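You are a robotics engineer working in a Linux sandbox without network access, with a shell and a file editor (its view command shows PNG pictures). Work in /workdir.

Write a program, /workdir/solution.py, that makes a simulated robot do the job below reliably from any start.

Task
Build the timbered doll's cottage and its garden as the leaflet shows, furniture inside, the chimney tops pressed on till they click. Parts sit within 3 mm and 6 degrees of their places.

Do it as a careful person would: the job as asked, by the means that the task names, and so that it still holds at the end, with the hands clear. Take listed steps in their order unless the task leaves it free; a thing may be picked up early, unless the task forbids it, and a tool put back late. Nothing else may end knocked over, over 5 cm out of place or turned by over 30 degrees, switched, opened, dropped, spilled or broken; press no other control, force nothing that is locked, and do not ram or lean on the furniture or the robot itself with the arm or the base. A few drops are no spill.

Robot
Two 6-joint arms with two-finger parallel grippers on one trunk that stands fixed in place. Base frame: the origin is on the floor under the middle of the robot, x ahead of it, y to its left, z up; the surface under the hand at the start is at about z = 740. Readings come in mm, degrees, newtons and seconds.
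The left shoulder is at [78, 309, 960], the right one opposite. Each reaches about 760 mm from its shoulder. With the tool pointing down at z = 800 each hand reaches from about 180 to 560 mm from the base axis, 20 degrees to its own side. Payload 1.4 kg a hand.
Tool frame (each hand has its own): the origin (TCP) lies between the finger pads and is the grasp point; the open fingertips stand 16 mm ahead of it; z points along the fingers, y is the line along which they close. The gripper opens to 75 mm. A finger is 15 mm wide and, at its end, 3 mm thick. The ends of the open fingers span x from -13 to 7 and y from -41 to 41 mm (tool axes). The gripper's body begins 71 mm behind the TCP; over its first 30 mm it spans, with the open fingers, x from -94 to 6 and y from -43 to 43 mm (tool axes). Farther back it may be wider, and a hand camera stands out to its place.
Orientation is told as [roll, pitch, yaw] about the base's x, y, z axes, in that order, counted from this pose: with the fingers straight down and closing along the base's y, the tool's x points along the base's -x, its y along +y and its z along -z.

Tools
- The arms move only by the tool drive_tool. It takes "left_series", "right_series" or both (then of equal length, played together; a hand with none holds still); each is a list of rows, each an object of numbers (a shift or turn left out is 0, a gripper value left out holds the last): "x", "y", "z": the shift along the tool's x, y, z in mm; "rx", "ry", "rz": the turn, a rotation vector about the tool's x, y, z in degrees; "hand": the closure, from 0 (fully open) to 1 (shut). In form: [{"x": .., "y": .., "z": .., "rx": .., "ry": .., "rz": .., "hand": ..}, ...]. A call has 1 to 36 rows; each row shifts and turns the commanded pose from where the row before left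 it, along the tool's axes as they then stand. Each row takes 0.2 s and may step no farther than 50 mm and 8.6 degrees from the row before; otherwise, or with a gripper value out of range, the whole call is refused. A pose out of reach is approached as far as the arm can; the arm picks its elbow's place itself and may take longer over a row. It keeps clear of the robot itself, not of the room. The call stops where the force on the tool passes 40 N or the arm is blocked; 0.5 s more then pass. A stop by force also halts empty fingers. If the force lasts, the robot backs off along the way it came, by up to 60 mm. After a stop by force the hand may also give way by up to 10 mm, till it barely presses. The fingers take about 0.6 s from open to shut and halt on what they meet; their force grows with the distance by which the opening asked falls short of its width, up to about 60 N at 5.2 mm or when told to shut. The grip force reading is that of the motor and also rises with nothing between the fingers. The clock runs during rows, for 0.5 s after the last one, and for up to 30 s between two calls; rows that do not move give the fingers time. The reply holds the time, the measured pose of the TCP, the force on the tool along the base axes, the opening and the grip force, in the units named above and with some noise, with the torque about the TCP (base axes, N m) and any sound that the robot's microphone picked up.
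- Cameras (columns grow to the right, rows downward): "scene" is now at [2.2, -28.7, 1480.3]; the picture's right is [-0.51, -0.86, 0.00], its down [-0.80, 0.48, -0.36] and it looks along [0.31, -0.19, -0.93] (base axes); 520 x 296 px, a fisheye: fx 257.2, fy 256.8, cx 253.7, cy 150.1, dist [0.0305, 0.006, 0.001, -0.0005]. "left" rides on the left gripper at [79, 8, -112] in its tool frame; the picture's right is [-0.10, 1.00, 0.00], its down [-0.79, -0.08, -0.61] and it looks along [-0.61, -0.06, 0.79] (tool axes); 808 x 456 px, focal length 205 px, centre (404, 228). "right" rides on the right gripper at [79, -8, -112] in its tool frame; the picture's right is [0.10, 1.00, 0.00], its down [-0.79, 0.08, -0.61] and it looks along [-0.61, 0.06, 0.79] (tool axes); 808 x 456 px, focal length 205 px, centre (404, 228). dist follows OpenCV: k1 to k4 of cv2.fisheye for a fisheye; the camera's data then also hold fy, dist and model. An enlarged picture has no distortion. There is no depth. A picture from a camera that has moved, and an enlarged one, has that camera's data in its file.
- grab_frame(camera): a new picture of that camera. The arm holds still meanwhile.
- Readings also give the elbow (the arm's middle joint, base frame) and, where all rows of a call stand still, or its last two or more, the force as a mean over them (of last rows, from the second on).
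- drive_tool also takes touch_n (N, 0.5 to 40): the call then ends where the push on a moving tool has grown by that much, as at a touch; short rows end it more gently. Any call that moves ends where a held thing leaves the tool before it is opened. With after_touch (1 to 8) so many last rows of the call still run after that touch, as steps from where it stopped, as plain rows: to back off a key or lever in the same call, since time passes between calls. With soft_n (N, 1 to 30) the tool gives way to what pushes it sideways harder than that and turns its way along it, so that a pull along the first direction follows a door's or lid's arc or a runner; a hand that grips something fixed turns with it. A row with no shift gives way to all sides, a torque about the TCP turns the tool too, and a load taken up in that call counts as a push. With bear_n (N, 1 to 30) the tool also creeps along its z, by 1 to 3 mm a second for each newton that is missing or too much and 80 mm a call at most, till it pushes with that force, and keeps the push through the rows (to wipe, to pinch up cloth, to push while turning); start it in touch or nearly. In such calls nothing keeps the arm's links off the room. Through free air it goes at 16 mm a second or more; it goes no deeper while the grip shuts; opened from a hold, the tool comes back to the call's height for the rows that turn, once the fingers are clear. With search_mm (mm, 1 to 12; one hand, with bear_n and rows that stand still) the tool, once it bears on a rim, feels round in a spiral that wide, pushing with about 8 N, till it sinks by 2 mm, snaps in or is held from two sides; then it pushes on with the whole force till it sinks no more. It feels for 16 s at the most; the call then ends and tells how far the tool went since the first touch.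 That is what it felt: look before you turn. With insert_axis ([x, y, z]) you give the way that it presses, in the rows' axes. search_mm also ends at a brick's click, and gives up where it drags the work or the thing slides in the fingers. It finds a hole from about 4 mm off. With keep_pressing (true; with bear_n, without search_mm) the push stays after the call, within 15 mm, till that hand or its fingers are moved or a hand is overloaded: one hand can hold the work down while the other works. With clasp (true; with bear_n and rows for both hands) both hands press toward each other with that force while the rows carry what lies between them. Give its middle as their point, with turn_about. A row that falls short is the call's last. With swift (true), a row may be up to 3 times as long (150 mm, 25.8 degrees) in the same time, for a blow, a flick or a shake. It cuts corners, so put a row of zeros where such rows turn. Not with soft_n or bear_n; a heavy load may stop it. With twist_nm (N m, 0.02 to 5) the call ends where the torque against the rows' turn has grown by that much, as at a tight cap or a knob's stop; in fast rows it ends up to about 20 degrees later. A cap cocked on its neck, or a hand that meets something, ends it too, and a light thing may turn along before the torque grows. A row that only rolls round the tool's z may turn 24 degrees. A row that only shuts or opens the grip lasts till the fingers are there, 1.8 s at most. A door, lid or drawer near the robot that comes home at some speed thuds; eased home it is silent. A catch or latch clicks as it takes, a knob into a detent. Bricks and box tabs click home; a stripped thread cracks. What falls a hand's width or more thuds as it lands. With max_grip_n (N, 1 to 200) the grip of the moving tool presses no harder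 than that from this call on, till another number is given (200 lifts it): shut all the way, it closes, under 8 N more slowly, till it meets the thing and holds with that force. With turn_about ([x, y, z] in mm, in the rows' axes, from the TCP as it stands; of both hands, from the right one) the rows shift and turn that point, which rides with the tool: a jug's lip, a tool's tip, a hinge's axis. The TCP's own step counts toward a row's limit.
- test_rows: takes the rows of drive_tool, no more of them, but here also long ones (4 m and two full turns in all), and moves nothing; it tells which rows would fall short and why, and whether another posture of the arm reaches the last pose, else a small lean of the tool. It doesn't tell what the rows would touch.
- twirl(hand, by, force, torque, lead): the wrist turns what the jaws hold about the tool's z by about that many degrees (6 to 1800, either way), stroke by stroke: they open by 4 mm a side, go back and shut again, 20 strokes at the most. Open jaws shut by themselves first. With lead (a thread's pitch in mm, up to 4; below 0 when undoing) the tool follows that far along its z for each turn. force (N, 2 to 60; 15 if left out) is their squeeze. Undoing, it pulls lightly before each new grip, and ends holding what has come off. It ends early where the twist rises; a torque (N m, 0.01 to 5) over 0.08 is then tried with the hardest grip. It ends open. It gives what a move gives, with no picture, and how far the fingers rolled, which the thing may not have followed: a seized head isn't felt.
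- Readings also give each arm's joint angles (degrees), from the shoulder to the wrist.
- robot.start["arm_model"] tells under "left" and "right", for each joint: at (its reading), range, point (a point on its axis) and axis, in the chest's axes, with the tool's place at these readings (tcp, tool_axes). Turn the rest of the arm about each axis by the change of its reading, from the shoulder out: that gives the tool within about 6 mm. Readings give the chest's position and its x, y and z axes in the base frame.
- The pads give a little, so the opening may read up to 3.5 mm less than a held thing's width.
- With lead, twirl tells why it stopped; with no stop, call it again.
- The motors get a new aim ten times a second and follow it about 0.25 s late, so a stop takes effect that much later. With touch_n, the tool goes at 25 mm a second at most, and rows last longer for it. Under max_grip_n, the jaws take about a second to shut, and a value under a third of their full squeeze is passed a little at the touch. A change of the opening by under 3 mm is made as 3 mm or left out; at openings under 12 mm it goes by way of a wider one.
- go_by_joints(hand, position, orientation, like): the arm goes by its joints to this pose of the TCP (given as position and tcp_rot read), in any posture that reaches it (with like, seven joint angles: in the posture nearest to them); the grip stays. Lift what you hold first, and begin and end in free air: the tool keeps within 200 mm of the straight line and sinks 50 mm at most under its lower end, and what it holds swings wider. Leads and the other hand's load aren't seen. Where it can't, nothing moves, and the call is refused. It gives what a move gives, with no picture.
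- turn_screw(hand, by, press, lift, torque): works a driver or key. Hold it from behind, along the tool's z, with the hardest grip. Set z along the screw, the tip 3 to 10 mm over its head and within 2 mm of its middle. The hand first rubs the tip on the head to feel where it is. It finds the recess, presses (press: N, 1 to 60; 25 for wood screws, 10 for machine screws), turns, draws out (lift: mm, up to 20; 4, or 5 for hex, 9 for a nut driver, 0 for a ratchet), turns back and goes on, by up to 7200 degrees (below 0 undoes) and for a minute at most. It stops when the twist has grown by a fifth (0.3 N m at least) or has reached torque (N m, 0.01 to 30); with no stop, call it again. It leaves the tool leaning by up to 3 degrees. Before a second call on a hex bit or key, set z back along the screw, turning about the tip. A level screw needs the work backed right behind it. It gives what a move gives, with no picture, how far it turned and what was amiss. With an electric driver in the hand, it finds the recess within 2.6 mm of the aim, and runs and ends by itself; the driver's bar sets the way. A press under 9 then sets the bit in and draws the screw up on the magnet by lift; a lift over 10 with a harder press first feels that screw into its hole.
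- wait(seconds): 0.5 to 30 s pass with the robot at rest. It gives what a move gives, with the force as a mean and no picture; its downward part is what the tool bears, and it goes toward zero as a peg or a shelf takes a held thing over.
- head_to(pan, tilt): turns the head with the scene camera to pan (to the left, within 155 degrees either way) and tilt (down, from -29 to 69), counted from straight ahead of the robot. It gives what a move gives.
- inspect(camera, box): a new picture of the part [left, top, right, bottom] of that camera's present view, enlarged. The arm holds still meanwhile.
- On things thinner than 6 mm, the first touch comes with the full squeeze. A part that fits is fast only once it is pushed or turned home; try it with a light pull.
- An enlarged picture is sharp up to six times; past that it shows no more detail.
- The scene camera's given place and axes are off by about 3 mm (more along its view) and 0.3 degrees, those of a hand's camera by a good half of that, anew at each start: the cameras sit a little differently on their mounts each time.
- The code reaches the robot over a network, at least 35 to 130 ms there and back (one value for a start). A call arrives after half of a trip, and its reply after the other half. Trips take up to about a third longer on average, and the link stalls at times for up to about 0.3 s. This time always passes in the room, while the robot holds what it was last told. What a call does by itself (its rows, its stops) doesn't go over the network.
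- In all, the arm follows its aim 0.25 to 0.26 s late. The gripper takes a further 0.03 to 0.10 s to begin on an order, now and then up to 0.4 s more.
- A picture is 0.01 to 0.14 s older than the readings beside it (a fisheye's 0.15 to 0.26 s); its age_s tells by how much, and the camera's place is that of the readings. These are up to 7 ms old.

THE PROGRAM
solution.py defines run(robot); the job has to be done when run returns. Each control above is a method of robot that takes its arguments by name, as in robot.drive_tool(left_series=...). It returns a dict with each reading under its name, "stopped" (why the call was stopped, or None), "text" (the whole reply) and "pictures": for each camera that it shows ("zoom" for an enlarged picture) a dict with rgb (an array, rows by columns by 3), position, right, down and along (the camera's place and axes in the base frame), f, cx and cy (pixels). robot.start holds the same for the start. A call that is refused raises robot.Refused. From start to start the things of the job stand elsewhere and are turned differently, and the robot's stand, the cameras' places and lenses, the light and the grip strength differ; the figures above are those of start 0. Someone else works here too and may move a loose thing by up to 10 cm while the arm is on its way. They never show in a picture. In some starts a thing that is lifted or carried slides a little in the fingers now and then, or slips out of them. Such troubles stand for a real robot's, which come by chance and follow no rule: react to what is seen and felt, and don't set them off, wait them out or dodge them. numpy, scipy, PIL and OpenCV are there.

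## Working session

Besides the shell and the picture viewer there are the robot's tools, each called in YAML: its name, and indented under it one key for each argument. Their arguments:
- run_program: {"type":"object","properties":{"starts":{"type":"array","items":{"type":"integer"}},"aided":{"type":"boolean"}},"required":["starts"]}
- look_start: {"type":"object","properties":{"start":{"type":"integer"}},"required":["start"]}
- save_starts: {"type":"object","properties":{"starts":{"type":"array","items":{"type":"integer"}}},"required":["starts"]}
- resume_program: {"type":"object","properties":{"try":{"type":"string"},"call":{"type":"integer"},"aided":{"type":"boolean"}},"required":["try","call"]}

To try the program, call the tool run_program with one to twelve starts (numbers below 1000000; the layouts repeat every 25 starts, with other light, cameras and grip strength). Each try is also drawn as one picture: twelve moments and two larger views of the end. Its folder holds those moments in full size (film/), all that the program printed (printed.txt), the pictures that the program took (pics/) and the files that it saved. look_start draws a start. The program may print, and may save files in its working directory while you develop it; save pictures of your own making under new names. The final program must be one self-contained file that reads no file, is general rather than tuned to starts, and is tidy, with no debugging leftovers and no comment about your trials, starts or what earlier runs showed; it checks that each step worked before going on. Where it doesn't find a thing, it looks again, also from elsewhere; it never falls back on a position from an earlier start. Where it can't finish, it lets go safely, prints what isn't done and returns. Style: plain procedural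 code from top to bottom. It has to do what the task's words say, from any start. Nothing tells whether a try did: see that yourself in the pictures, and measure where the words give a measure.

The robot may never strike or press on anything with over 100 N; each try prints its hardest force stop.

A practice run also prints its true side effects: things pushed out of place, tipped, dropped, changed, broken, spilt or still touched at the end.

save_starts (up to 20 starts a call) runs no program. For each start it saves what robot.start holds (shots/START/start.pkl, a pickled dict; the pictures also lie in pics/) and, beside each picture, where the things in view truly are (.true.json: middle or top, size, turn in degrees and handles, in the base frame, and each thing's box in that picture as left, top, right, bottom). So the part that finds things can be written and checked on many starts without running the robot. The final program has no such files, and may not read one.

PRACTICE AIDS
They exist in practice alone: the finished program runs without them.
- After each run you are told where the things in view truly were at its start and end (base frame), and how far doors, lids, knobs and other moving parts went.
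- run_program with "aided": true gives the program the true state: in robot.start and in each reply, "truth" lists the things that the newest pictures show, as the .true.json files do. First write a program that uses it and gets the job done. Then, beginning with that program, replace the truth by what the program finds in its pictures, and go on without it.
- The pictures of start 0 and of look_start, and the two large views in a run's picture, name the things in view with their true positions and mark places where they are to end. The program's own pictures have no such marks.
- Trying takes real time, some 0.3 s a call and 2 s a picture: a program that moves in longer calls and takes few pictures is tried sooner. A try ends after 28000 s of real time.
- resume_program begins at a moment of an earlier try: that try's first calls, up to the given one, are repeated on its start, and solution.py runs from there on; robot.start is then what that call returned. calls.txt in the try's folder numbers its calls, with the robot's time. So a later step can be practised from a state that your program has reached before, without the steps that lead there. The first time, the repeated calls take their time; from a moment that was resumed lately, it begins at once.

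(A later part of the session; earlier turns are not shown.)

```bash
cd /workdir; grep -v "hover\|aligned" runs/049_start15/log.txt | cut -c1-170 | tail -105
```

```text
 902 pot press [(np.float64(14.6), 'right', 30), (np.float64(14.6), 'right', 30), (np.float64(14.6), 'right', 30), (np.float64(14.6), 'right', 30)]
 908    last look 0.73 [-0.05  0.44  0.35] [ 0.27 -0.28 -0.07]
 910    close_on [-0.29  0.76  1.11] [-0.05  0.25  0.  ]
 911    close_on [ 0.51  0.85 -2.57] [ 0.    0.14 -0.01]
 912    close_on [ 0.97 -1.    1.46] [ 0.2  -0.45 -0.13]
 913    close_on [-2.23 -1.99 -5.31] [-0.41  0.99  0.09]
 920        204 q 1.40 shown 0.72 found 0.61 [  0.58 -39.73 182.12] [-0.01 -0.   -1.  ] -124
 920        207 q 1.42 shown 0.72 found 0.78 [  0.65 -39.67 167.1 ] [-0.  0.  1.] -125
 920        208 q 1.43 shown 0.71 found 0.77 [  0.67 -39.68 167.1 ] [0. 0. 1.] -48
 920        206 q 1.41 shown 0.72 found 0.61 [  0.58 -39.74 182.12] [ 0.   -0.01 -1.  ] -47
 920        130 q 0.94 shown 0.73 found 0.10 [ -3.82 -42.52 174.6 ] [-0.19  0.97 -0.12] 173
 920        102 q 0.74 shown 0.72 found 0.10 [ -1.85 -27.79 173.32] [-0.2  -0.98  0.09] 173
 920        208 q 1.43 shown 0.72 found 0.77 [  0.64 -39.69 167.11] [0. 0. 1.] 11
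 920        161 q 1.30 shown 0.61 found 0.18 [ -1.72 -39.61 184.41] [-0.   -0.11 -0.99] 13
 920        208 q 1.43 shown 0.73 found 0.72 [  0.7  -39.68 167.04] [-0.  0.  1.] -107
 920    examined pot 2 (np.float64(0.18760133760846104), np.float64(0.43913256515938603))
 920 pot press [(np.float64(14.6), 'right', 30), (np.float64(14.7), 'right', 30), (np.float64(14.7), 'right', 30), (np.float64(14.7), 'right', 30)]
 925    last look 0.73 [-0.38  0.04  0.04] [-0.07 -0.11  0.25]
 927    close_on [1.8  0.77 2.01] [ 0.11 -0.2   0.15]
 928    close_on [1.35 1.23 1.89] [ 0.3  -0.38  0.03]
 929    close_on [-0.48  0.43  1.11] [ 0.07 -0.06  0.03]
 930    grip 10.8 12 58.0
 930 SAVED held clock 1693 real 65 cpu 17
 931    pressed 2 [-0.03  0.84 -0.66] give [0.2  0.07 0.45] bias [ 4.64 -2.18] F [-2.  -0.2  2.1] 0
 932    pressed 4 [ 0.29  0.82 -1.15] give [0.39 0.15 0.89] bias [ 4.64 -2.75] F [-7.  -4.7  0.8] 0
 933    pressed 6 [ 0.36  1.31 -0.97] give [0.59 0.22 1.33] bias [ 4.64 -3.67] F [-2.5 -0.8  6.5] 0
 934    pressed 8 [ 0.92  1.15 -0.81] give [0.78 0.3  1.78] bias [ 4.64 -4.48] F [-2.   0.2  8. ] 0
 935    pressed 10 [ 1.2   1.47 -1.33] give [0.98 0.37 2.22] bias [ 4.64 -5.5 ] F [-7.2 -2.1  7.7] 0
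 936    REPLY right None ['heard: snap']
 936    pressed 12 [ 0.86  0.32 -1.26] give [1.16 0.44 2.65] bias [ 4.64 -5.72] F [ 0.9  1.2 13.6] 1
 937    pressed 9 [ 0.79 -0.2  -1.71] give [0.87 0.33 1.99] bias [ 4.64 -5.58] F [-6.9 -2.4  7.4] 1
 938    pressed 6 [ 0.69 -0.46 -1.73] give [0.58 0.22 1.33] bias [ 4.64 -5.26] F [-0.2  2.8  7.1] 1
 939    pressed 3 [ 0.4  -0.78 -1.68] give [0.29 0.11 0.66] bias [ 4.64 -4.72] F [0.3 1.1 3.1] 1
 940    pressed 2 [ 0.29 -0.75 -1.89] give [0.19 0.08 0.44] bias [ 4.64 -4.2 ] F [-7.  -2.3 -0.4] 1
 941    pressed 1 [ 0.61 -0.83 -1.45] give [0.1  0.04 0.22] bias [ 4.64 -3.62] F [-0.4  1.4  1.3] 1
 946    stack roof 0.85 ['0.96', '0.95'] [-0.05 -1.62  1.04] [-0.    0.66 -0.47]
 946    stack chimney 0.59 ['0.96', '0.95'] [ 0.81 -1.61  0.85] [  0.35  -0.99 178.79]
 947    pressed 1 [-0.06 -1.4  -0.  ] give [0.1  0.04 0.22] bias [ 4.64 -2.64] F [-4.2 -0.4  0.5] 1
 948    pressed 1 [-0.15 -1.21 -0.  ] give [0.1  0.04 0.22] bias [ 4.64 -1.79] F [-4.8 -1.7  0.2] 1
 949    pressed 1 [ 0.19 -1.14 -0.02] give [0.1  0.04 0.22] bias [ 4.64 -0.99] F [-7.3 -2.9 -0.1] 1
 950    pressed 1 [ 0.37 -0.83 -0.  ] give [0.1  0.04 0.22] bias [ 4.64 -0.41] F [-6.2 -2.5  0.8] 1
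 951    pressed 1 [ 0.4  -0.73 -0.  ] give [0.1  0.04 0.22] bias [4.64 0.11] F [-5.  -2.4  0.2] 1
 952    pressed 1 [ 0.88 -0.46 -0.  ] give [0.1  0.04 0.22] bias [4.64 0.42] F [-6.4 -3.2 -0.3] 1
 954    stack roof 0.83 ['0.95', '0.94'] [ 0.23 -1.21  1.19] [-0.15  1.09 -0.49]
 954    stack chimney 0.62 ['0.95', '0.94'] [ 1.72 -0.89  1.13] [  0.57  -1.49 178.14]
 955    pressed 1 [ 0.51 -0.49  0.56] give [0.09 0.04 0.22] bias [4.64 0.77] F [-7.  -3.9  0.3] 1
 956    pressed 1 [0.88 0.03 0.43] give [0.09 0.04 0.22] bias [4.64 0.75] F [-6.8 -3.3  0.3] 1
 958    stack roof 0.85 ['0.94', '0.95'] [ 0.33 -0.66  1.46] [-0.18  1.6  -0.4 ]
 958    stack chimney 0.66 ['0.94', '0.95'] [ 2.75 -0.25  1.39] [  0.96  -1.66 177.64]
 963    stack roof 0.83 ['0.95', '0.93'] [ 0.12 -1.76  1.02] [-0.12  0.77 -0.22]
 963    stack chimney 0.56 ['0.95', '0.93'] [ 0.74 -1.39  0.9 ] [  0.61  -1.56 177.71]
 964 SAVED pot clock 1727 real 114 cpu 25
 971        730 q 2.02 shown 1.88 found 0.83 [-151.9  -261.24    5.5 ] [0.11 0.99 0.04] 28
 971        703 q 1.95 shown 1.87 found 0.61 [-144.93 -274.51    6.12] [ 0.11 -0.99 -0.04] 28
 971        730 q 2.02 shown 1.90 found 0.76 [-151.88 -261.25    5.48] [-0.1   0.99  0.04] 27
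 971    examined pot 2 (np.float64(0.722695593961927), np.float64(0.1475272026209984))
 971 pot take right w12.0 tilt 19 lean 0 total 10.0 at [-152. -261.    5.] then goal tilt 70 lean 0 cost 5.6 sunk 7
 976    last look 0.62 [-0.13 -0.03  0.16] [-0.16 -0.05 -0.19]
 978    close_on [ 0.96  3.27 -0.53] [0.15 0.27 0.4 ]
 979    close_on [0.47 0.39 0.56] [-0.19 -0.07  0.14]
 980    grip 10.8 12 58.0
 981 pot goal  tilt 69 lean 0 cost 7.4 sunk 7
 981 SAVED held clock 1758 real 132 cpu 29
 988    held 0.86 ['0.48', '0.92'] [-2.27  0.19 -1.35] [-0.16  0.9   0.01] sd [0.25 0.22 0.14]
 988    bearer 0.68 [ 0.31 -1.96  0.52] [  0.36  -0.27 179.28]
 992    held 0.94 ['0.64', '0.90'] [-0.04 -0.4   0.85] [0.18 0.24 0.02] sd [0.26 0.23 0.15]
 992    bearer 0.74 [ 0.46 -2.11  0.59] [ -0.15  -0.02 179.85]
 993    lowered to 7 errors 0.68 0.57 [-0.3 -0.3  3.9]
 993    entered 0.68 0.57
 999    placed 0.84 off 1.46 angle 0.21 [ 1.17 -2.09  1.83]
1000 pot press [(np.float64(14.2), 'right', 30), (np.float64(14.3), 'right', 30), (np.float64(14.3), 'right', 30), (np.float64(14.4), 'right', 30)]
1006    last look 0.84 [-0.2  -0.43  0.5 ] [ 0.16  0.31 -0.77]
1008    close_on [-0.23  1.78  1.73] [-0.25 -0.29  0.06]
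1009    close_on [ 0.24 -0.48  0.  ] [-0.13 -0.01  0.04]
1010    grip 10.8 12 57.6
1010 SAVED held clock 1813 real 170 cpu 38
1011    pressed 2 [ 0.62  0.41 -0.2 ] give [0.12 0.16 0.44] bias [-0.83  1.98] F [-6.4 -1.8  0.6] 1
1012    pressed 4 [ 1.19  0.25 -0.  ] give [0.25 0.31 0.87] bias [-0.83  1.8 ] F [4.2 0.8 7. ] 1
1013    pressed 6 [ 1.48  0.67 -0.1 ] give [0.37 0.47 1.31] bias [-0.83  1.33] F [3.2 0.8 9.5] 1
1014    pressed 8 [ 2.15  0.57 -0.62] give [0.5  0.63 1.75] bias [-0.83  0.93] F [-4.9 -2.4  8.1] 1
1015    REPLY right None ['heard: snap']
1015    pressed 10 [ 1.23  1.35 -1.56] give [0.63 0.79 2.18] bias [-0.83 -0.01] F [ 1.4 -1.3 13.2] 2
1016    pressed 7 [ 0.53  1.46 -2.04] give [0.44 0.56 1.53] bias [-0.83 -1.03] F [-8.1 -2.8  6.1] 2
1017    pressed 4 [ 0.57  1.42 -1.62] give [0.25 0.32 0.88] bias [-0.83 -2.03] F [3.1 1.2 8. ] 2
1018    pressed 3 [ 0.56  1.16 -1.88] give [0.19 0.24 0.66] bias [-0.83 -2.84] F [ 2.1 -0.1  6.2] 2
1019    pressed 2 [ 0.63  0.77 -1.84] give [0.13 0.16 0.44] bias [-0.83 -3.38] F [3.8 1.4 4.7] 2
1020    pressed 1 [ 0.47  0.92 -2.02] give [0.06 0.08 0.22] bias [-0.83 -4.03] F [-2.   0.2  3.7] 2
1024    stack roof 0.72 ['0.82', '0.80'] [ 1.34 -0.75  0.55] [0.17 0.2  0.03]
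1024    stack chimney 0.61 ['0.82', '0.80'] [ 1.22 -1.13  0.61] [ -0.04  -0.49 179.86]
1025    pressed 1 [ 0.15 -0.47 -0.  ] give [0.06 0.08 0.22] bias [-0.83 -3.7 ] F [-0.7 -0.7  2.2] 2
1026    pressed 1 [ 0.04 -0.38  0.1 ] give [0.06 0.08 0.22] bias [-0.83 -3.44] F [3.7 0.9 3.5] 2
1028    stack roof 0.73 ['0.83', '0.79'] [ 1.38 -0.7   0.36] [0.26 0.08 0.12]
1028    stack chimney 0.58 ['0.83', '0.79'] [ 1.3  -1.08  0.5 ] [ -0.06  -0.86 179.9 ]
1029    pressed 1 [ 0.01 -0.88 -0.13] give [0.06 0.08 0.22] bias [-0.83 -2.82] F [-7.6 -1.4 -0.2] 2
1030    pressed 1 [ 0.14 -1.2  -0.  ] give [0.06 0.08 0.22] bias [-0.83 -1.98] F [-3.9 -1.6  2.2] 2
1031    pressed 1 [ 0.   -1.24  0.07] give [0.06 0.08 0.22] bias [-0.83 -1.12] F [-5.3 -1.8  0.2] 2
1032    pressed 1 [ 0.28 -0.84  0.8 ] give [0.06 0.08 0.22] bias [-0.83 -0.53] F [5.  1.5 3.6] 2
1033    pressed 1 [ 0.45 -0.93  0.57] give [0.06 0.08 0.22] bias [-0.83  0.12] F [4.  0.6 5.9] 2
1034    pressed 1 [ 0.49 -0.91  0.4 ] give [0.06 0.08 0.22] bias [-0.83  0.76] F [ 1.7 -0.6  4. ] 2
1036    stack roof 0.74 ['0.83', '0.82'] [ 1.47 -0.42  0.29] [0.28 0.04 0.11]
1036    stack chimney 0.59 ['0.83', '0.82'] [ 1.47 -0.73  0.38] [  0.05  -0.94 179.98]
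1041    stack roof 0.75 ['0.85', '0.80'] [ 1.64 -0.31  0.55] [ 0.15 -0.09  0.04]
1041    stack chimney 0.72 ['0.85', '0.80'] [ 1.31 -0.09  0.6 ] [  -0.16    0.71 -179.93]
1042 SAVED pot clock 1847 real 214 cpu 46
1042 END cpu 46 real 214
```

```bash
cd /workdir; ls runs/049_start15 | head -30; ls runs/049_start15/film | head -30; cat dev/sum.py; python3 dev/sum.py 044
```

```text
calls.txt
dbg
film
film.png
job1010.pkl
job1042.pkl
job871.pkl
job930.pkl
job964.pkl
job981.pkl
log.txt
moves.txt
pics
printed.txt
solution.py
00_1587s.png
01_1587s.png
02_1673s.png
03_1673s.png
04_1673s.png
05_1673s.png
06_1764s.png
07_1764s.png
08_1764s.png
09_1764s.png
10_1847s.png
11_1847s.png
import sys,glob,re
# sum.py RUN [starts]  one line per part: calls, legs, retries, mishaps
for d in sorted(glob.glob('/workdir/runs/%s_start*'%sys.argv[1]),key=lambda d:int(d.split('start')[1])):
    s=d.split('start')[1]
    if sys.argv[2:] and s not in sys.argv[2].split(','): continue
    out=[];last=0;legs='';mis=[];pl='';end=''
    def flush(name,c):
        global last,legs,mis,pl
        odd=legs not in('tG','') or mis or c-last>75
        out.append('%s%s'%(name[:5]+(':%d'%c if odd else ''),('[%s %d%s%s]'%(legs[:14],c-last,pl,' !'+','.join(dict.fromkeys(mis)) if mis else '') if odd else '')))
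        last=c;legs='';mis=[];pl=''
    for l in open(d+'/log.txt'):
        m=re.match(r'\s*(\d+) (.*)',l)
        if not m: continue
        c,t=int(m[1]),m[2]
        if t.startswith('SAVED') and not t.startswith('SAVED held'):
            nm=t.split(' clock')[0][6:];end=' clock'+t.split(' clock')[1]
            if nm in('calibrated','surveyed'): out.append('%s:%d'%(nm[:4],c));last=c
            else: flush(nm,c)
        elif re.match(r'[a-z][a-z ]+ (take|goal|table|hand) ',t) and not t.startswith(('PRINT','MISHAP')): legs+={'take':'t','goal':'G','table':'T','hand':'H'}[re.match(r'[a-z ]+? (take|goal|table|hand) ',t)[1]]
        elif 'NO LEG' in t: legs+='N'
        elif t.startswith(('MISHAP','PRINT')): mis.append(re.sub(r'^(MISHAP|PRINT) \S+ (the )?','',t)[:34])
        elif t.strip().startswith('placed'): pl=' p'+t.split()[3]
        elif t.strip().startswith('over the pot'): legs+='P'
    if legs or mis: flush('END',c)
    print('S'+s,' '.join(out),end)
S1 cali:45 surv:77 stair firep long :232[tttG 73 p0.25] side  side  door windo windo loft cot:544[tTtG 71 p1.24] gable gable roof chimn pot:1776[tTtGGPttHGtTtG 1087 p17.86 !pot cannot be made out in the hand,pot: the left arm was stopped: sto] pot:2869[tGtTtGtTtGGtTt 1093 p13.78 !pot cannot be made out in the hand] barre:2987[tHG 118 p1.12] tree:3162[tTtGtG 175 p1.14] fence:3294[tGG 132 p1.95 !fence does not go in] fence  clock 6237 real 4835 cpu 1568
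S4 cali:45 surv:90 stair firep long  side  side  door windo windo loft:529[tTtG 73 p0.24] cot:598[tTtG 69 p1.52] gable gable roof:740[tTtG 74 p0.76] chimn pot:844[tGPP 64 p1.77] pot:1849[tGPtGGPtGtTtG 1005 p10.21 !pot: the right arm was stopped: st,pot does not go in] barre tree fence fence  clock 3667 real 2864 cpu 808
S6 cali:45 surv:92 stair firep long  side  side  door windo windo loft cot:531[tTtG 70 p0.88] gable gable roof:708[tTtG 112 p1.59] chimn pot:892[tGPtGNNNNN 143 p0.57] END:978[tGPtNNNNN 86 p3.82 !pot: the right arm was stopped: st]  clock 1637 real 1371 cpu 318
S11 cali:45 surv:92 stair:190[tTtG 98 p0.78] firep long  side  side  door windo windo loft cot:582[tTtG 94 p1.36] gable gable roof chimn pot:792[tGP 56 p1.56] pot:851[tGP 59 p1.73] barre tree fence fence  clock 1860 real 1494 cpu 344
S14 cali:46 surv:107 stair firep long  side  side  door windo:395[ttG 47 p0.31] windo loft cot gable gable roof chimn pot:835[tTtGGtGP 134 p1.66 !pot cannot be made out in the hand] pot:1004[tTtTtGGTtGP 169 p1.65 !pot cannot be made out in the hand] barre:1056[ttttG 52 p0.71 !right arm was stopped: stopped in ] tree:1122[tHG 66 p0.25] fence fence  clock 2368 real 1716 cpu 384
S15 cali:46 surv:75 stair:162[tTtG 87 p0.62] firep:236[tTtG 74 p0.35] long  side  side  door windo windo loft cot:664[tTtG 97 p1.03] gable gable roof:811[tTtG 77 p1.15] chimn pot:2085[tGPP 1234 p1.16 !pot: the right arm was stopped: st] pot:3742[tG 1657 p15.35] barre:3868[tGGTtG 126 p0.68 !barrel cannot be made out in the h] tree fence fence  clock 7118 real 5505 cpu 2026
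```

View /workdir/runs/049_start15/film.png

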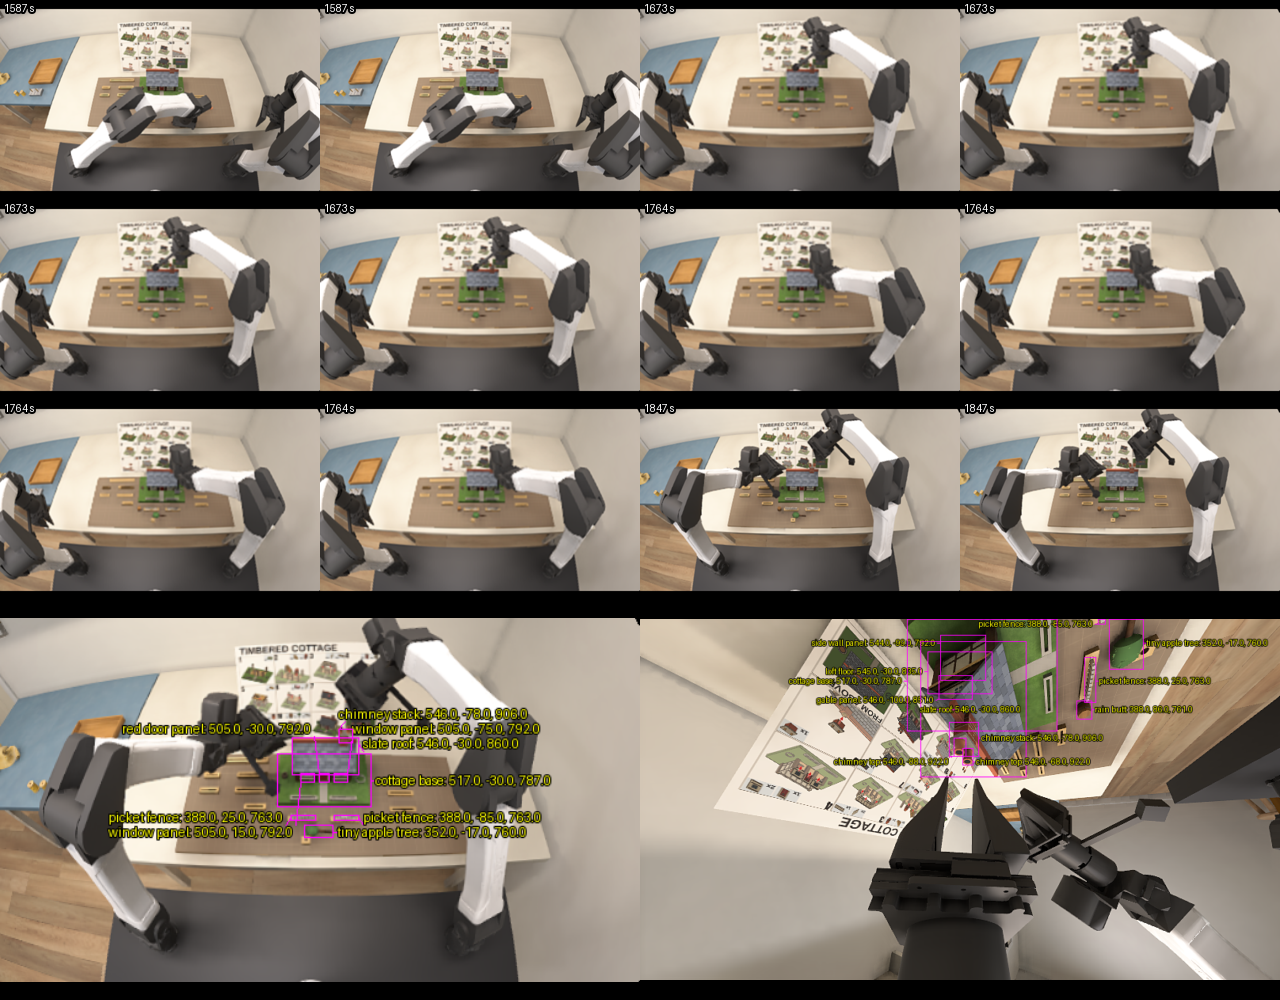

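```bash
cd /workdir; cp -r src dev/src_ctx11; cat src/e_route.py
```

```text
# ---------------------------------------------------------------------------
# Grips, and routes from where a part is to where it belongs
# ---------------------------------------------------------------------------

GROUND_CORNER, GROUND_SIZE = np.array([-400, -650]), np.array([600, 1300])  # of the height map, in cells of 1 mm
MARGINS, MARGIN_COSTS = (1, 2, 4, 7), np.array([np.inf, 3.0, 1.2, 0.4, 0.0])
LEANS = sorted(range(-27, 28, 3), key=abs)  # of the pads, where the arm cannot reach otherwise
BACK_OFF, STAND_OFF = 35.0, 65.0  # how far a hand waits from a part that lies, and from one in the other hand
TABLE_COST, HANDOVER_COST = 6.0, 8.0


def backed(tool, distance):
    return tool @ pose(-distance * Z)


def ground_under(bodies, ground):
    """A height map with bodies added."""
    ground = ground.copy()
    for form, T in bodies:
        corners = apply(T, form["points"])[:, :2] - GROUND_CORNER
        (x0, y0), (x1, y1) = np.clip([corners.min(0), corners.max(0) + 1], 0, GROUND_SIZE).astype(int)
        spots = np.mgrid[x0:x1, y0:y1, :1].reshape(3, -1).T + np.r_[GROUND_CORNER + 0.5, 0]
        tops = 1e5 * (1 - cast([(form, T)], 1e5 * Z, spots - 1e5 * Z)[0])
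        ground[x0:x1, y0:y1] = np.maximum(ground[x0:x1, y0:y1], tops.reshape(x1 - x0, y1 - y0))
    return ground


def ground_of(job, without=()):
    if "ground" not in job:
        job["ground"] = ground_under(FIXED + [(LEAFLET, np.eye(4)), (TRUNK, job["arms"]["left"]["kit"])],
                                     np.full(GROUND_SIZE, TABLE_Z, np.float32))
    return ground_under(part_bodies(job, list(without) + [part for part in job["parts"] if part["hand"]]), job["ground"])


def cells_of(points):
    """Where points lie in a flattened height map."""
    x, y = (np.clip(points[..., k] - GROUND_CORNER[k], 0, GROUND_SIZE[k] - 1).astype(np.int32) for k in (0, 1))
    return x * np.int32(GROUND_SIZE[1]) + y


def widened(ground):
    """The height map grown by each of the margins."""
    return [cv2.dilate(ground, cv2.getStructuringElement(cv2.MORPH_ELLIPSE, (2 * r + 1, 2 * r + 1))).ravel() + 0.7 * r - 0.4
            for r in MARGINS]


def spread_out(poses, points):
    """Points, alike or each pose's own, as all the poses place them."""
    poses = poses.astype(np.float32)
    return points.astype(np.float32) @ np.swapaxes(poses[..., :3, :3], -1, -2) + poses[..., None, :3, 3]


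def hand_distance(points, width, slack):
    """How far points in the tool's frame are from a hand that closes to width from slack a side wider."""
    x, y, z = points[..., 0], np.abs(points[..., 1]) - width / 2, points[..., 2]
    heights, rears, thicks = np.array(FINGER)[::-1].T
    finger = np.maximum.reduce([z - 16, x - FINGER_FRONT, 0.7 * (np.interp(z, heights, rears) - x),
                                y - slack - np.interp(z, heights, thicks), 5 * (0.9 - y)])
    palm = np.maximum.reduce([z + 56, np.abs(points[..., 1]) - 50, -102 - x, x - 108, np.minimum(x - 12, z + 96)])
    return np.minimum(finger, palm)


def grips_of(kind):
    """All ways to take a kind of part: the tool's poses in its frame, the widths, the costs and the pads' middles."""
    if "grips" in kind:
        return kind["grips"]
    planes, grips, dice = kind["shape"]["planes"], [], np.random.default_rng(0)
    heights, rears, _ = np.array(FINGER)[::-1].T
    for rank, (axis, bounds) in enumerate(kind["faces"]):
        normal, extent = np.eye(3)[axis], np.ptp(bounds, axis=1)
        width, narrow = extent[axis], np.delete(extent, axis).min() < 14
        ticks = [[b.mean()] if k == axis else np.arange(b[0] + 0.75, b[1], 1.5) for k, b in enumerate(bounds)]
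        face = np.stack(np.meshgrid(*ticks), -1).reshape(-1, 3)
        for side in (1, -1):
            surface = face + side * normal * (width / 2 - 0.2)
            face = face[(surface @ planes[..., :3].transpose(0, 2, 1) + planes[:, None, :, 3]).max(2).min(0) < 0.8]
        pitch = np.clip(extent / 8, 3, 12)
        spots = np.unique(np.round((face - bounds.mean(1)) / pitch), axis=0) * pitch + bounds.mean(1)
        for angle in range(0, 360, 10) if kind["turns"] or axis < 2 else (0,):
            for side in (1, -1):
                z = turn(normal, angle) @ np.roll(normal, 1)
                R = np.column_stack([np.cross(side * normal, z), side * normal, z])
                tips = np.concatenate([spots - ahead * z for ahead in ((9, 12, 14.5) if narrow else (9,))])
                x, _, depth = np.moveaxis((face - tips[:, None]) @ R, -1, 0)
                inset = np.minimum.reduce([16 - depth, depth + 17, FINGER_FRONT - x, 0.7 * (x - np.interp(depth, heights, rears))])
                weight = np.clip(inset / 4, 0, 1)
                keep = (weight.sum(1) > 1) & (depth.min(1) > -45)
                weight, tips, swallowed = weight[keep], tips[keep], -depth[keep].min(1)
                area = weight.sum(1)
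                pad = weight @ face / area[:, None]
                span = weight @ (face ** 2).sum(1) / area - (pad ** 2).sum(1)
                cost = (12 / (span + 1) + 8 / (area + 1) + np.linalg.norm((pad - kind["middle"])[:, :2], axis=1) / 18
                        + np.maximum(0, swallowed - 5) / 40)
                G = np.tile(pose(R=R), (len(tips), 1, 1))
                G[:, :3, 3] = tips
                room = hand_distance((kind["skin"] - tips[:, None]) @ R, width, 6).min(1, initial=9)
                cost = cost + np.clip((3 - room) / 1.5, 0, None) ** 2
                keep = np.flatnonzero((room > 0.9) & (cost < 14))
                keep = keep[np.argsort(cost[keep] + dice.random(len(keep)))[:7 if z[2] > 0.2 else 12 if rank and kind["turns"] else 45]]
                grips.append((G[keep], np.full(len(keep), width), cost[keep], pad[keep]))
    kind["grips"] = dict(zip(("G", "width", "cost", "pad"), (np.concatenate(column) for column in zip(*grips))))
    return kind["grips"]


def variants(kind, T):
    """The poses that put a part where T does."""
    return np.array([T @ flat_pose(0, 0, 0, angle) for angle in kind["turns"] or range(0, 360, 15)])


def leaned(tools, pads, degrees):
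    """Tool poses turned about the pads, so that the line they close along is out of level."""
    R = Rotation.from_rotvec(unit(np.cross(tools[:, :3, 1], Z)) * np.radians(degrees)).as_matrix()
    tools = tools.copy()
    tools[:, :3, :3], tools[:, :3, 3] = R @ tools[:, :3, :3], pads + np.einsum("ijk,ik->ij", R, tools[:, :3, 3] - pads)
    return tools


def reach_costs(arm, tools, rise):
    """What speaks against tool poses for the arm itself, which also has to rise and back off from them."""
    cost = np.full(len(tools), np.inf)
    k = np.flatnonzero((tools[:, 2, 2] < 0.2) & (np.abs(tools[:, 2, 1]) < 0.55) & ((tools[:, 2] @ HAND_CORNERS.T).min(1) > TABLE_Z))
    cost[k] = (np.arccos(np.clip(-tools[k, 2, 2], -1, 1)) / 0.9) ** 2 + 4 * tools[k, 2, 1] ** 2
    for before, after in ((0, 0), (rise, 0), (0, -BACK_OFF)):
        cost[k] += rough_joints(arm, pose(before * Z) @ tools[k] @ pose(after * Z))[1] / 3
        k = k[np.isfinite(cost[k])]
    return cost


def trunk_room(aims, widths):
    """How far hands at reckoned poses are from the robot's platform and the feet of its arms, up to 50."""
    room, near = np.full(len(aims), 50.0), np.flatnonzero((aims[:, 0, 3] < 400) & (aims[:, 2, 3] < 1150))
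    for some in np.array_split(near, len(near) // 300 + 1):
        x, y, z = np.moveaxis(spread_out(aims[some], HAND_HULL + HULL_OPENS * widths[some, None, None]), -1, 0)
        for beside, above in ((x - 160, np.maximum(z - 842, 785 - z)), (np.hypot(x - 60, np.abs(y) - 300) - 48, z - 985)):
            apart = np.where((beside > 0) & (above > 0), np.hypot(beside, above), np.maximum(beside, above))
            room[some] = np.minimum(room[some], apart.min(1))
    return room


def trunk_costs(arm, tools, widths):
    """What speaks against tool poses that the robot will hardly let its hand take, or come to."""
    rooms = [trunk_room(reckoned(arm, rough_joints(arm, backed(tools, back))[0] + SHOULDER_FRICTION), widths + 12) + back / 8
             for back in (0, BACK_OFF)]
    return np.where(np.minimum(*rooms) > 2, np.clip((15 - np.minimum(*rooms)) / 3.5, 0, None) ** 2, np.inf)


def room_costs(tools, widths, grounds):
    """What speaks against tool poses in a height map's surroundings."""
    level = np.zeros(len(tools), int)
    k = np.arange(len(tools))
    for points, least in ((PALM_SWEEP, len(MARGINS)), (FINGER_SWEEP, 1)):
        local = points if least > 1 else points + np.sign(points[:, 1:2]) * widths[k, None, None] / 2 * Y
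        placed = spread_out(tools[k], local)
        cells, level[:] = cells_of(placed), 0
        level[k] = least - 1 + sum((placed[..., 2] > ground[cells]).all(1) for ground in grounds[least - 1:])
        k = np.flatnonzero(level >= least)
    return MARGIN_COSTS[level]


def stances(arm, grips, poses, rise, grounds=None, leans=(0,)):
    """For each grip the least cost of holding a part at one of the poses, which pose that is, and the lean."""
    tools = (poses[None] @ grips["G"][:, None]).reshape(-1, 4, 4)
    pads = spread_out(poses, grips["pad"]).transpose(1, 0, 2).reshape(-1, 3)
    widths, cost, lean = np.repeat(grips["width"], len(poses)), np.full(len(tools), np.inf), np.zeros(len(tools))
    for degrees in leans:
        k = np.flatnonzero(np.isinf(cost) & (tools[:, 2, 2] < 0.2) & (np.abs(tools[:, 2, 1]) < (0.1 if degrees else 1)))
        if len(k):
            tried = leaned(tools[k], pads[k], degrees)
            cost[k], lean[k] = reach_costs(arm, tried, rise) + (degrees != 0) * (2 + (degrees / 8) ** 2), degrees
            tools[k] = np.where(np.isfinite(cost[k])[:, None, None], tried, tools[k])
    if grounds is not None:
        k = np.flatnonzero(np.isfinite(cost))
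        for some in np.array_split(k, len(k) // 500 + 1):
            cost[some] += room_costs(tools[some], widths[some], grounds)
        k = np.flatnonzero(np.isfinite(cost))
        if len(k):
            cost[k] += trunk_costs(arm, tools[k], widths[k])
    which = cost.reshape(-1, len(poses)).argmin(1)
    best = np.arange(len(which)) * len(poses) + which
    return {"cost": cost[best], "T": poses[which], "lean": lean[best], "tool": tools[best]}


def goal_stances(job, part, arm, grips, grounds):
    """Stances at a part's goal. A panel may be let go part way down its grooves, or leaning in their mouths."""
    kind, depth, best = KINDS[part["kind"]], part["depth"], None
    ways = [(depth, LEANS[:1], 0), (25, LEANS[:1], 1.5), (8, LEANS[1:], 1.5)][:3 if depth > 25 else 1]
    for sunk, leans, extra in ways:
        if best is None or (best["cost"] + grips["cost"]).min() > extra + 2:
            way = stances(arm, grips, variants(kind, shifted(goal_of(job, part), (depth - sunk) * Z)), sunk + 16, grounds, leans)
            blind = 4 * np.clip(way["tool"][:, 2, :3] @ arm["mount"][:3, 2] + 0.35, 0, None)
            way.update(cost=way["cost"] + extra + blind + bad_luck(part, arm["hand"], way["tool"]), sunk=np.full(len(blind), sunk))
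            if best is not None:
                kept = best["cost"] <= way["cost"]
                for name in way:
                    way[name][kept] = best[name][kept]
            best = way
    return best


def resting_places(job, kind, ground, rests):
    """Free places on the mat or beside it where a part can be put down in one of the rests."""
    dice, count = job["dice"], 2500
    middle = (job["arms"]["left"]["kit"] @ [380, 0, 0, 1])[:2]
    spots = dice.uniform((MAT_BOX[0], -520), (MAT_BOX[1], 520), (count, 2))
    on_mat = ground.ravel()[cells_of(spots)] > TABLE_Z / 2
    poses = np.array([flat_pose(*spot, TABLE_Z * (not high), dice.uniform(0, 360)) @ rests[dice.integers(len(rests))]
                      for spot, high in zip(spots, on_mat)])
    cells = cells_of(spread_out(poses, kind["skin"][::1 + len(kind["skin"]) // 300]))
    room = np.where(on_mat, *(cv2.distanceTransform(np.uint8(np.abs(ground - level) < 0.5), cv2.DIST_L2, 3).ravel()[cells].min(1)
                              for level in (0, TABLE_Z)))
    order = np.argsort(np.linalg.norm(spots - middle, axis=1) / 12 - np.minimum(room, 30) + dice.uniform(0, 12, count))
    return poses[order[room[order] > 6][:70]]


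def handover_costs(kind, grips):
    """For each pair of grips, what speaks against two hands having them at once, and the part's turn between them."""
    turns = np.array([flat_pose(0, 0, 0, angle) for angle in kind["turns"] or (0, 90, 180, 270)])
    between = np.linalg.inv(grips["G"])[:, None, None] @ turns[None, None] @ grips["G"][None, :, None]
    room = np.full(between.shape[:3], -1.0)
    a, b, c = np.nonzero(between[..., 2, 2] < 0.5)
    for some in np.array_split(np.arange(len(a)), len(a) // 2000 + 1):
        points = HAND_OUTLINE + np.sign(HAND_OUTLINE[:, 1:2]) * (grips["width"][b[some], None, None] / 2) * Y
        room[a[some], b[some], c[some]] = hand_distance(spread_out(between[a[some], b[some], c[some]], points),
                                                        grips["width"][a[some], None], 6).min(1)
    room = np.minimum(room, room.transpose(1, 0, 2)[..., -np.arange(len(turns))])
    cost = np.where(room > 3, np.clip((9 - room) / 4, 0, None) ** 2, np.inf)
    return cost.min(2), turns[cost.argmin(2)]


def meeting_pose(job, giver, given, taken, width):
    """A pose in the air at which a part can pass from one grip to another that is so wide, or None."""
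    arms = job["arms"][giver], job["arms"][other_hand(giver)]
    poses = np.tile(np.eye(4), (4000, 1, 1))
    poses[:, :3, :3] = Rotation.from_quat(job["dice"].normal(size=(len(poses), 4))).as_matrix()
    poses[:, :3, 3] = apply(arms[0]["kit"], job["dice"].uniform((330, -120, 930), (480, 120, 1050), (len(poses), 3)))
    cost = sum(rough_joints(arm, poses @ backed(G, back))[1] / 2 + (poses @ G)[:, 2, 2] / 2
               for arm, G in zip(arms, (given, taken)) for back in (0, STAND_OFF))
    arounds = [surroundings(job, arm["hand"], other_arm=False) for arm in arms]
    for k in np.argsort(cost)[:25]:
        if np.isfinite(cost[k]):
            q = [joints_for(arm, poses[k] @ G) for arm, G in zip(arms, (given, taken))]
            giving, waiting = arm_bodies(arms[0], q[0]), joints_for(arms[1], poses[k] @ backed(taken, STAND_OFF))
            if (all(arm_clearance(arm, around, angles, 30, 30) >= 25 for arm, around, angles in zip(arms, arounds, q))
                    and arm_clearance(arms[1], obstacles(giving[3:]), q[1], 30, 20) >= 15
                    and arm_clearance(arms[1], arounds[1], waiting, width + 12, 20) >= 15
                    and arm_clearance(arms[1], obstacles(giving), waiting, width + 12, 20) >= 8):
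                return poses[k]
    return None


def some_of(grips, k):
    return {name: column[k] for name, column in grips.items()}


def held_grip(part):
    return {"G": inverse(part["in hand"])[None], "width": np.array([part["width"]]), "cost": np.zeros(1), "pad": part["pad"][None]}


def rise_at(part, T):
    """How far a part at T has to be lifted to be well free."""
    return 12 + (part["depth"] if gap(T, part["goal"])[0] < part["depth"] + 5 else 13)


def arm_fits(job, part, hand, tool):
    """Whether the arm's links are clear with its tool there."""
    arm = job["arms"][hand]
    T, P, A, _ = true_chain(arm, joints_for(arm, tool), np.zeros(6))
    around = surroundings(job, hand, [part], other_arm=False)
    return all(clearance(around, apply(L, link), 15) > 12 for L, link in zip(link_poses(T, P, A), LINK_SKINS))


def bad_luck(part, hand, tools):
    """What speaks against tool poses that are like those which have been tried before."""
    cost = np.zeros(len(tools))
    for tried_hand, tried in part["tried"]:
        unlike = np.linalg.norm(tools[:, :3, 3] - tried[:3, 3], axis=1) / 15 + np.linalg.norm(tools[:, :3, :3] - tried[:3, :3], axis=(1, 2))
        cost += 1.5 * np.clip(1 - unlike, 0, 1) * (tried_hand == hand)
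    return cost


def next_leg(job, part):
    """The best next thing to do with a part: to "take" it, or else to bring it to the "goal", "table" or other "hand"."""
    for thorough in (False, True, True, True):
        leg = plan_route(job, part, thorough)
        if leg:
            return leg
        if thorough and not part["hand"] and not KINDS[part["kind"]]["turns"]:
            part["T"] = part["T"] @ flat_pose(0, 0, 0, 5)
    return None


def plan_route(job, part, thorough):
    """The first leg of the cheapest route. Changes of grip are weighed if they promise much, or if asked to be thorough."""
    kind, arms = KINDS[part["kind"]], [job["arms"][hand] for hand in HANDS]
    ground = ground_of(job, [part])
    grounds, grips = widened(ground), grips_of(kind)

    def at_goal(grips):
        return [goal_stances(job, part, arm, grips, grounds) for arm in arms]

    if part["hand"]:
        held = held_grip(part)
        ends = at_goal(held)
        h = HANDS.index(part["hand"])
        if ends[h]["cost"][0] < part["expected"] + 2 and arm_fits(job, part, HANDS[h], ends[h]["tool"][0]):
            return dict(some_of(ends[h], 0), to="goal")
        grips = {name: np.concatenate([held[name], grips[name]]) for name in grips}
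        start = np.full((2, len(grips["G"])), np.inf)
        start[h, 0] = 0
    else:
        picks = [stances(arm, grips, variants(kind, part["T"]), rise_at(part, part["T"]), grounds, LEANS) for arm in arms]
        # A light grip with leaning pads lifts a part straight only from over its middle.
        askew = np.linalg.norm((grips["pad"] - kind["middle"]) @ part["T"][:2, :3].T, axis=1) / 4
        start = grips["cost"] + [pick["cost"] + askew * (pick["lean"] != 0) + bad_luck(part, hand, pick["tool"])
                                 for hand, pick in zip(HANDS, picks)]
    ends = at_goal(grips)
    end = np.array([stance["cost"] for stance in ends])
    places, table, pair, few = [], np.zeros((0,) + end.shape), np.zeros((0, 0)), np.zeros(0, int)
    if np.isinf(start).all():
        return None
    if thorough or not (start + end).min() < start.min() + (end + grips["cost"]).min() + TABLE_COST:
        noise = job["dice"].exponential(1.5, end.shape[1])
        ranked = [np.argsort(cost + noise)[:np.isfinite(cost).sum()] for cost in [*start, *(end + grips["cost"])]]
        many, few = (np.unique(np.concatenate([order[:count] for order in ranked])) for count in (200, 45))
        rests = [rest for rest in rests_of(kind, 0.25) if rest[2, 3] + kind["middle"] @ rest[2, :3] > 4]
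        places = resting_places(job, kind, ground, rests) if rests else []
        table = np.full((len(places),) + end.shape, np.inf)
        for m, place in enumerate(places):
            for h, arm in enumerate(arms):
                table[m, h, many] = stances(arm, some_of(grips, many), variants(kind, place)[::1 + 2 * (not kind["turns"])], 40)["cost"]
        pair, pair_turns = handover_costs(kind, some_of(grips, few))
    checked = {}
    for _ in range(400):
        to_go = end
        for _ in range(2):
            onward = to_go + grips["cost"]
            by_table = table + (table + onward).min((1, 2), keepdims=True) + TABLE_COST
            by_hand = np.full(end.shape + (len(few),), np.inf)
            by_hand[:, few] = pair + onward[::-1, None, few] + HANDOVER_COST
            options = np.array([end, by_table.min(0, initial=np.inf), by_hand.min(2, initial=np.inf)])
            to_go = options.min(0)
        h, g = np.unravel_index((start + to_go).argmin(), end.shape)
        if np.isinf(start[h, g] + to_go[h, g]):
            break
        way = options[:, h, g].argmin()
        if way == 0:
            leg = dict(some_of(ends[h], g), to="goal")
            if not arm_fits(job, part, HANDS[h], leg["tool"]):
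                end[h, g] = np.inf
                continue
        elif way == 1:
            m = by_table[:, h, g].argmin()
            if m not in checked:
                checked[m] = [stances(arm, some_of(grips, many), variants(kind, places[m]), 40, grounds) for arm in arms]
                table[m][:, many] = [stance["cost"] for stance in checked[m]]
                continue
            leg = dict(some_of(checked[m][h], np.searchsorted(many, g)), to="table")
            if not arm_fits(job, part, HANDS[h], leg["tool"]):
                table[m, h, g] = np.inf
                continue
        else:
            a, b = np.searchsorted(few, g), by_hand[h, g].argmin()
            leg = dict(some_of(grips, few[b]), to="hand", turn=pair_turns[a, b], expected=end[1 - h, few[b]])
            leg["T"] = meeting_pose(job, HANDS[h], grips["G"][g], leg["turn"] @ leg["G"], leg["width"])
            if leg["T"] is None:
                pair[a, b] = np.inf
                continue
        if part["hand"]:
            return leg
        if arm_fits(job, part, HANDS[h], picks[h]["tool"][g]):
            return {**some_of(picks[h], g), **some_of(grips, g), "to": "take", "hand": HANDS[h], "then": leg,
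                    "total": start[h, g] + to_go[h, g], "expected": end[h, g] if way == 0 else -np.inf}
        start[h, g] = np.inf
    return None
```

```bash
cd /workdir; for r in 041 042 043; do python3 dev/sum.py $r; done; python3 dev/sum.py 040; grep -n "long wall\|close_on\|nudged\|placed\|PRINT\|REPLY\|hover\|aligned\|entered\|held \|grip\|tightened" runs/041_start0/log.txt | cut -c1-170 | awk -F: '$1>0' | sed -n '/long wall/,$p' | head -90; cat dev/f8.py; cat dev/f9.py
```

```text
S12 cali:46 surv:103 END:127[NNNNN 24]  clock 191 real 131 cpu 54
S14 cali:46 surv:117 stair:195[tttG 78 p0.89 !left arm fell short of its aim] firep  clock 488 real 323 cpu 111
"""f8.py JOBFILE [kinds]: plan every remaining part of a saved job"""
from lib import *
def tilt(T): return np.degrees(np.arccos(-T[2,2]))
job=pickle.load(open(sys.argv[1],'rb'));only=sys.argv[2:]
for p in job['parts']:
    if p['done']: continue
    if p['T'] is not None and (not only or p['kind'] in only):
        t=time.time();L=next_leg(job,p);t=time.time()-t
        if L is None: print('  %-10s NONE'%p['kind'],p['T'][:3,3],'%.1fs'%t)
        else:
            n=L['then'];print('  %-10s %5s w%4.1f tilt %2.0f lean %3.0f -> %-5s'%(p['kind'],L['hand'],L['width'],tilt(L['tool']),L['lean'],n['to']),('tilt %2.0f lean %3.0f'%(tilt(n['tool']),n['lean']) if n['to']!='hand' else ' '*16),'total %.1f (%.1f %.1f) %.1fs'%(L['total'],L['cost'],L['expected'],t),p['T'][:3,3].round())
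    p['T']=p['goal']
    if p['kind']=='pot':
        t=time.time();h,T=pressing_pose(job,p,apply(p['T'],15*Z));print('     press',h,h and 'tilt %.0f give %.0f'%(tilt(T),gap(T,T)[0]+gap(aim_for(job['arms'][h],T),aim_for(job['arms'][h],T,-20*Z))[0]),'%.1fs'%(time.time()-t))
"""f9.py JOBFILE index: why no leg"""
from lib import *
def tilt(T): return np.degrees(np.arccos(-T[2,2]))
job=pickle.load(open(sys.argv[1],'rb'))
for i in map(int,sys.argv[2:]):
    for p in job['parts'][:i]: p['T']=p['goal']
    part=job['parts'][i];kind=KINDS[part['kind']];grips=grips_of(kind);grounds=widened(ground_of(job,[part]));print(part['kind'],part['T'][:3,3],'up',part['T'][:3,2],len(grips['G']),job['kit'][:3,3])
    for h,arm in job['arms'].items():
        a=stances(arm,grips,variants(kind,part['T']),rise_at(part,part['T']),None,LEANS);b=stances(arm,grips,variants(kind,part['T']),rise_at(part,part['T']),grounds,LEANS)
        fits=[arm_fits(job,part,h,b['tool'][g]) for g in np.flatnonzero(np.isfinite(b['cost']))]
        c=stances(arm,grips,variants(kind,part['goal']),20);d=goal_stances(job,part,arm,grips,grounds);k=np.flatnonzero(np.isfinite(d['cost']))
        f2=[arm_fits(job,part,h,d['tool'][g]) for g in k]
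        print(' ',h,'pick reach',np.isfinite(a['cost']).sum(),'room',np.isfinite(b['cost']).sum(),'fits',sum(fits),'| goal reach',np.isfinite(c['cost']).sum(),'room',len(k),'fits',sum(f2),'tilts',sorted({int(round(tilt(d['tool'][g]))) for g in k}))Traceback (most recent call last):
  File "/workdir/dev/sum.py", line 12, in <module>
    for l in open(d+'/log.txt'):
             ~~~~^^^^^^^^^^^^^^
FileNotFoundError: [Errno 2] No such file or directory: '/workdir/runs/041_start0/log.txt'
Traceback (most recent call last):
  File "/workdir/dev/sum.py", line 12, in <module>
    for l in open(d+'/log.txt'):
             ~~~~^^^^^^^^^^^^^^
FileNotFoundError: [Errno 2] No such file or directory: '/workdir/runs/042_start0/log.txt'
Traceback (most recent call last):
  File "/workdir/dev/sum.py", line 12, in <module>
    for l in open(d+'/log.txt'):
             ~~~~^^^^^^^^^^^^^^
FileNotFoundError: [Errno 2] No such file or directory: '/workdir/runs/043_start0/log.txt'
grep: runs/041_start0/log.txt: No such file or directory
```

```bash
cd /workdir; ls -d runs/*_start{0,2,7,12} | tr '\n' ' '; for d in runs/03[0-9]_start{0,2,7,12}; do [ -f $d/log.txt ] && echo $d $(ls $d/job*.pkl | wc -l) $(tail -1 $d/log.txt); done; cat dev/world.py | head -60
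```

```text
runs/006_start0 runs/006_start2 runs/012_start0 runs/021_start2 runs/033_start0 runs/034_start0 runs/038_start0 runs/038_start12 runs/039_start12 runs/040_start12 runs/041_start0 runs/042_start0 runs/043_start0 runs/033_start0 15 272 END cpu 136 real 442
runs/034_start0 21 456 END cpu 137 real 668
runs/038_start0 8 700 END cpu 297 real 985
runs/038_start12 2 573 END cpu 278 real 854
runs/039_start12 1 50 found loft [-202.5 234.5 -0.01] [-0. 0. 1.] -180
from lib import *
import json
OFF=pickle.load(open('/workdir/dev/OFF.pkl','rb'))
NAMES={'stair flight':'stair','brick fireplace':'fireplace','loft floor':'loft','attic cot':'cot','slate roof':'roof','chimney stack':'chimney'}
def truth(s):
    th={}
    for f in glob.glob(f'/workdir/shots/{s}/pics/*.true.json'):
        for t in json.load(open(f))['things']: th[t['name']]=t
    return th
def fake_job(s):
    st=pickle.load(open(f'/workdir/shots/{s}/start.pkl','rb'));K=OFF[s]
    job={'arms':{h:make_arm(st,h) for h in HANDS},'dice':np.random.default_rng(0),'parts':[]}
    for a in job['arms'].values(): a['kit']=pose(-K)
    hold=list(HOLDERS);th=truth(s)
    for k,goal,depth in STEPS:
        p={'kind':k,'goal':goal,'depth':depth,'T':None,'hand':None,'done':False,'tried':[]}
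        for h in hold:
            if h[0]==k: p['T']=flat_pose(h[1],h[2]);hold.remove(h);break
        for n,kk in NAMES.items():
            if kk==k and n in th:
                t=th[n];c=np.array(t['centre'])-K;p['T']=flat_pose(c[0],c[1],0 if t['foot_top_z'][0]>745 or t['tilt'] else -9,t['yaw']+(90 if k!='fireplace' else 90))
        job['parts'].append(p)
    return job
```

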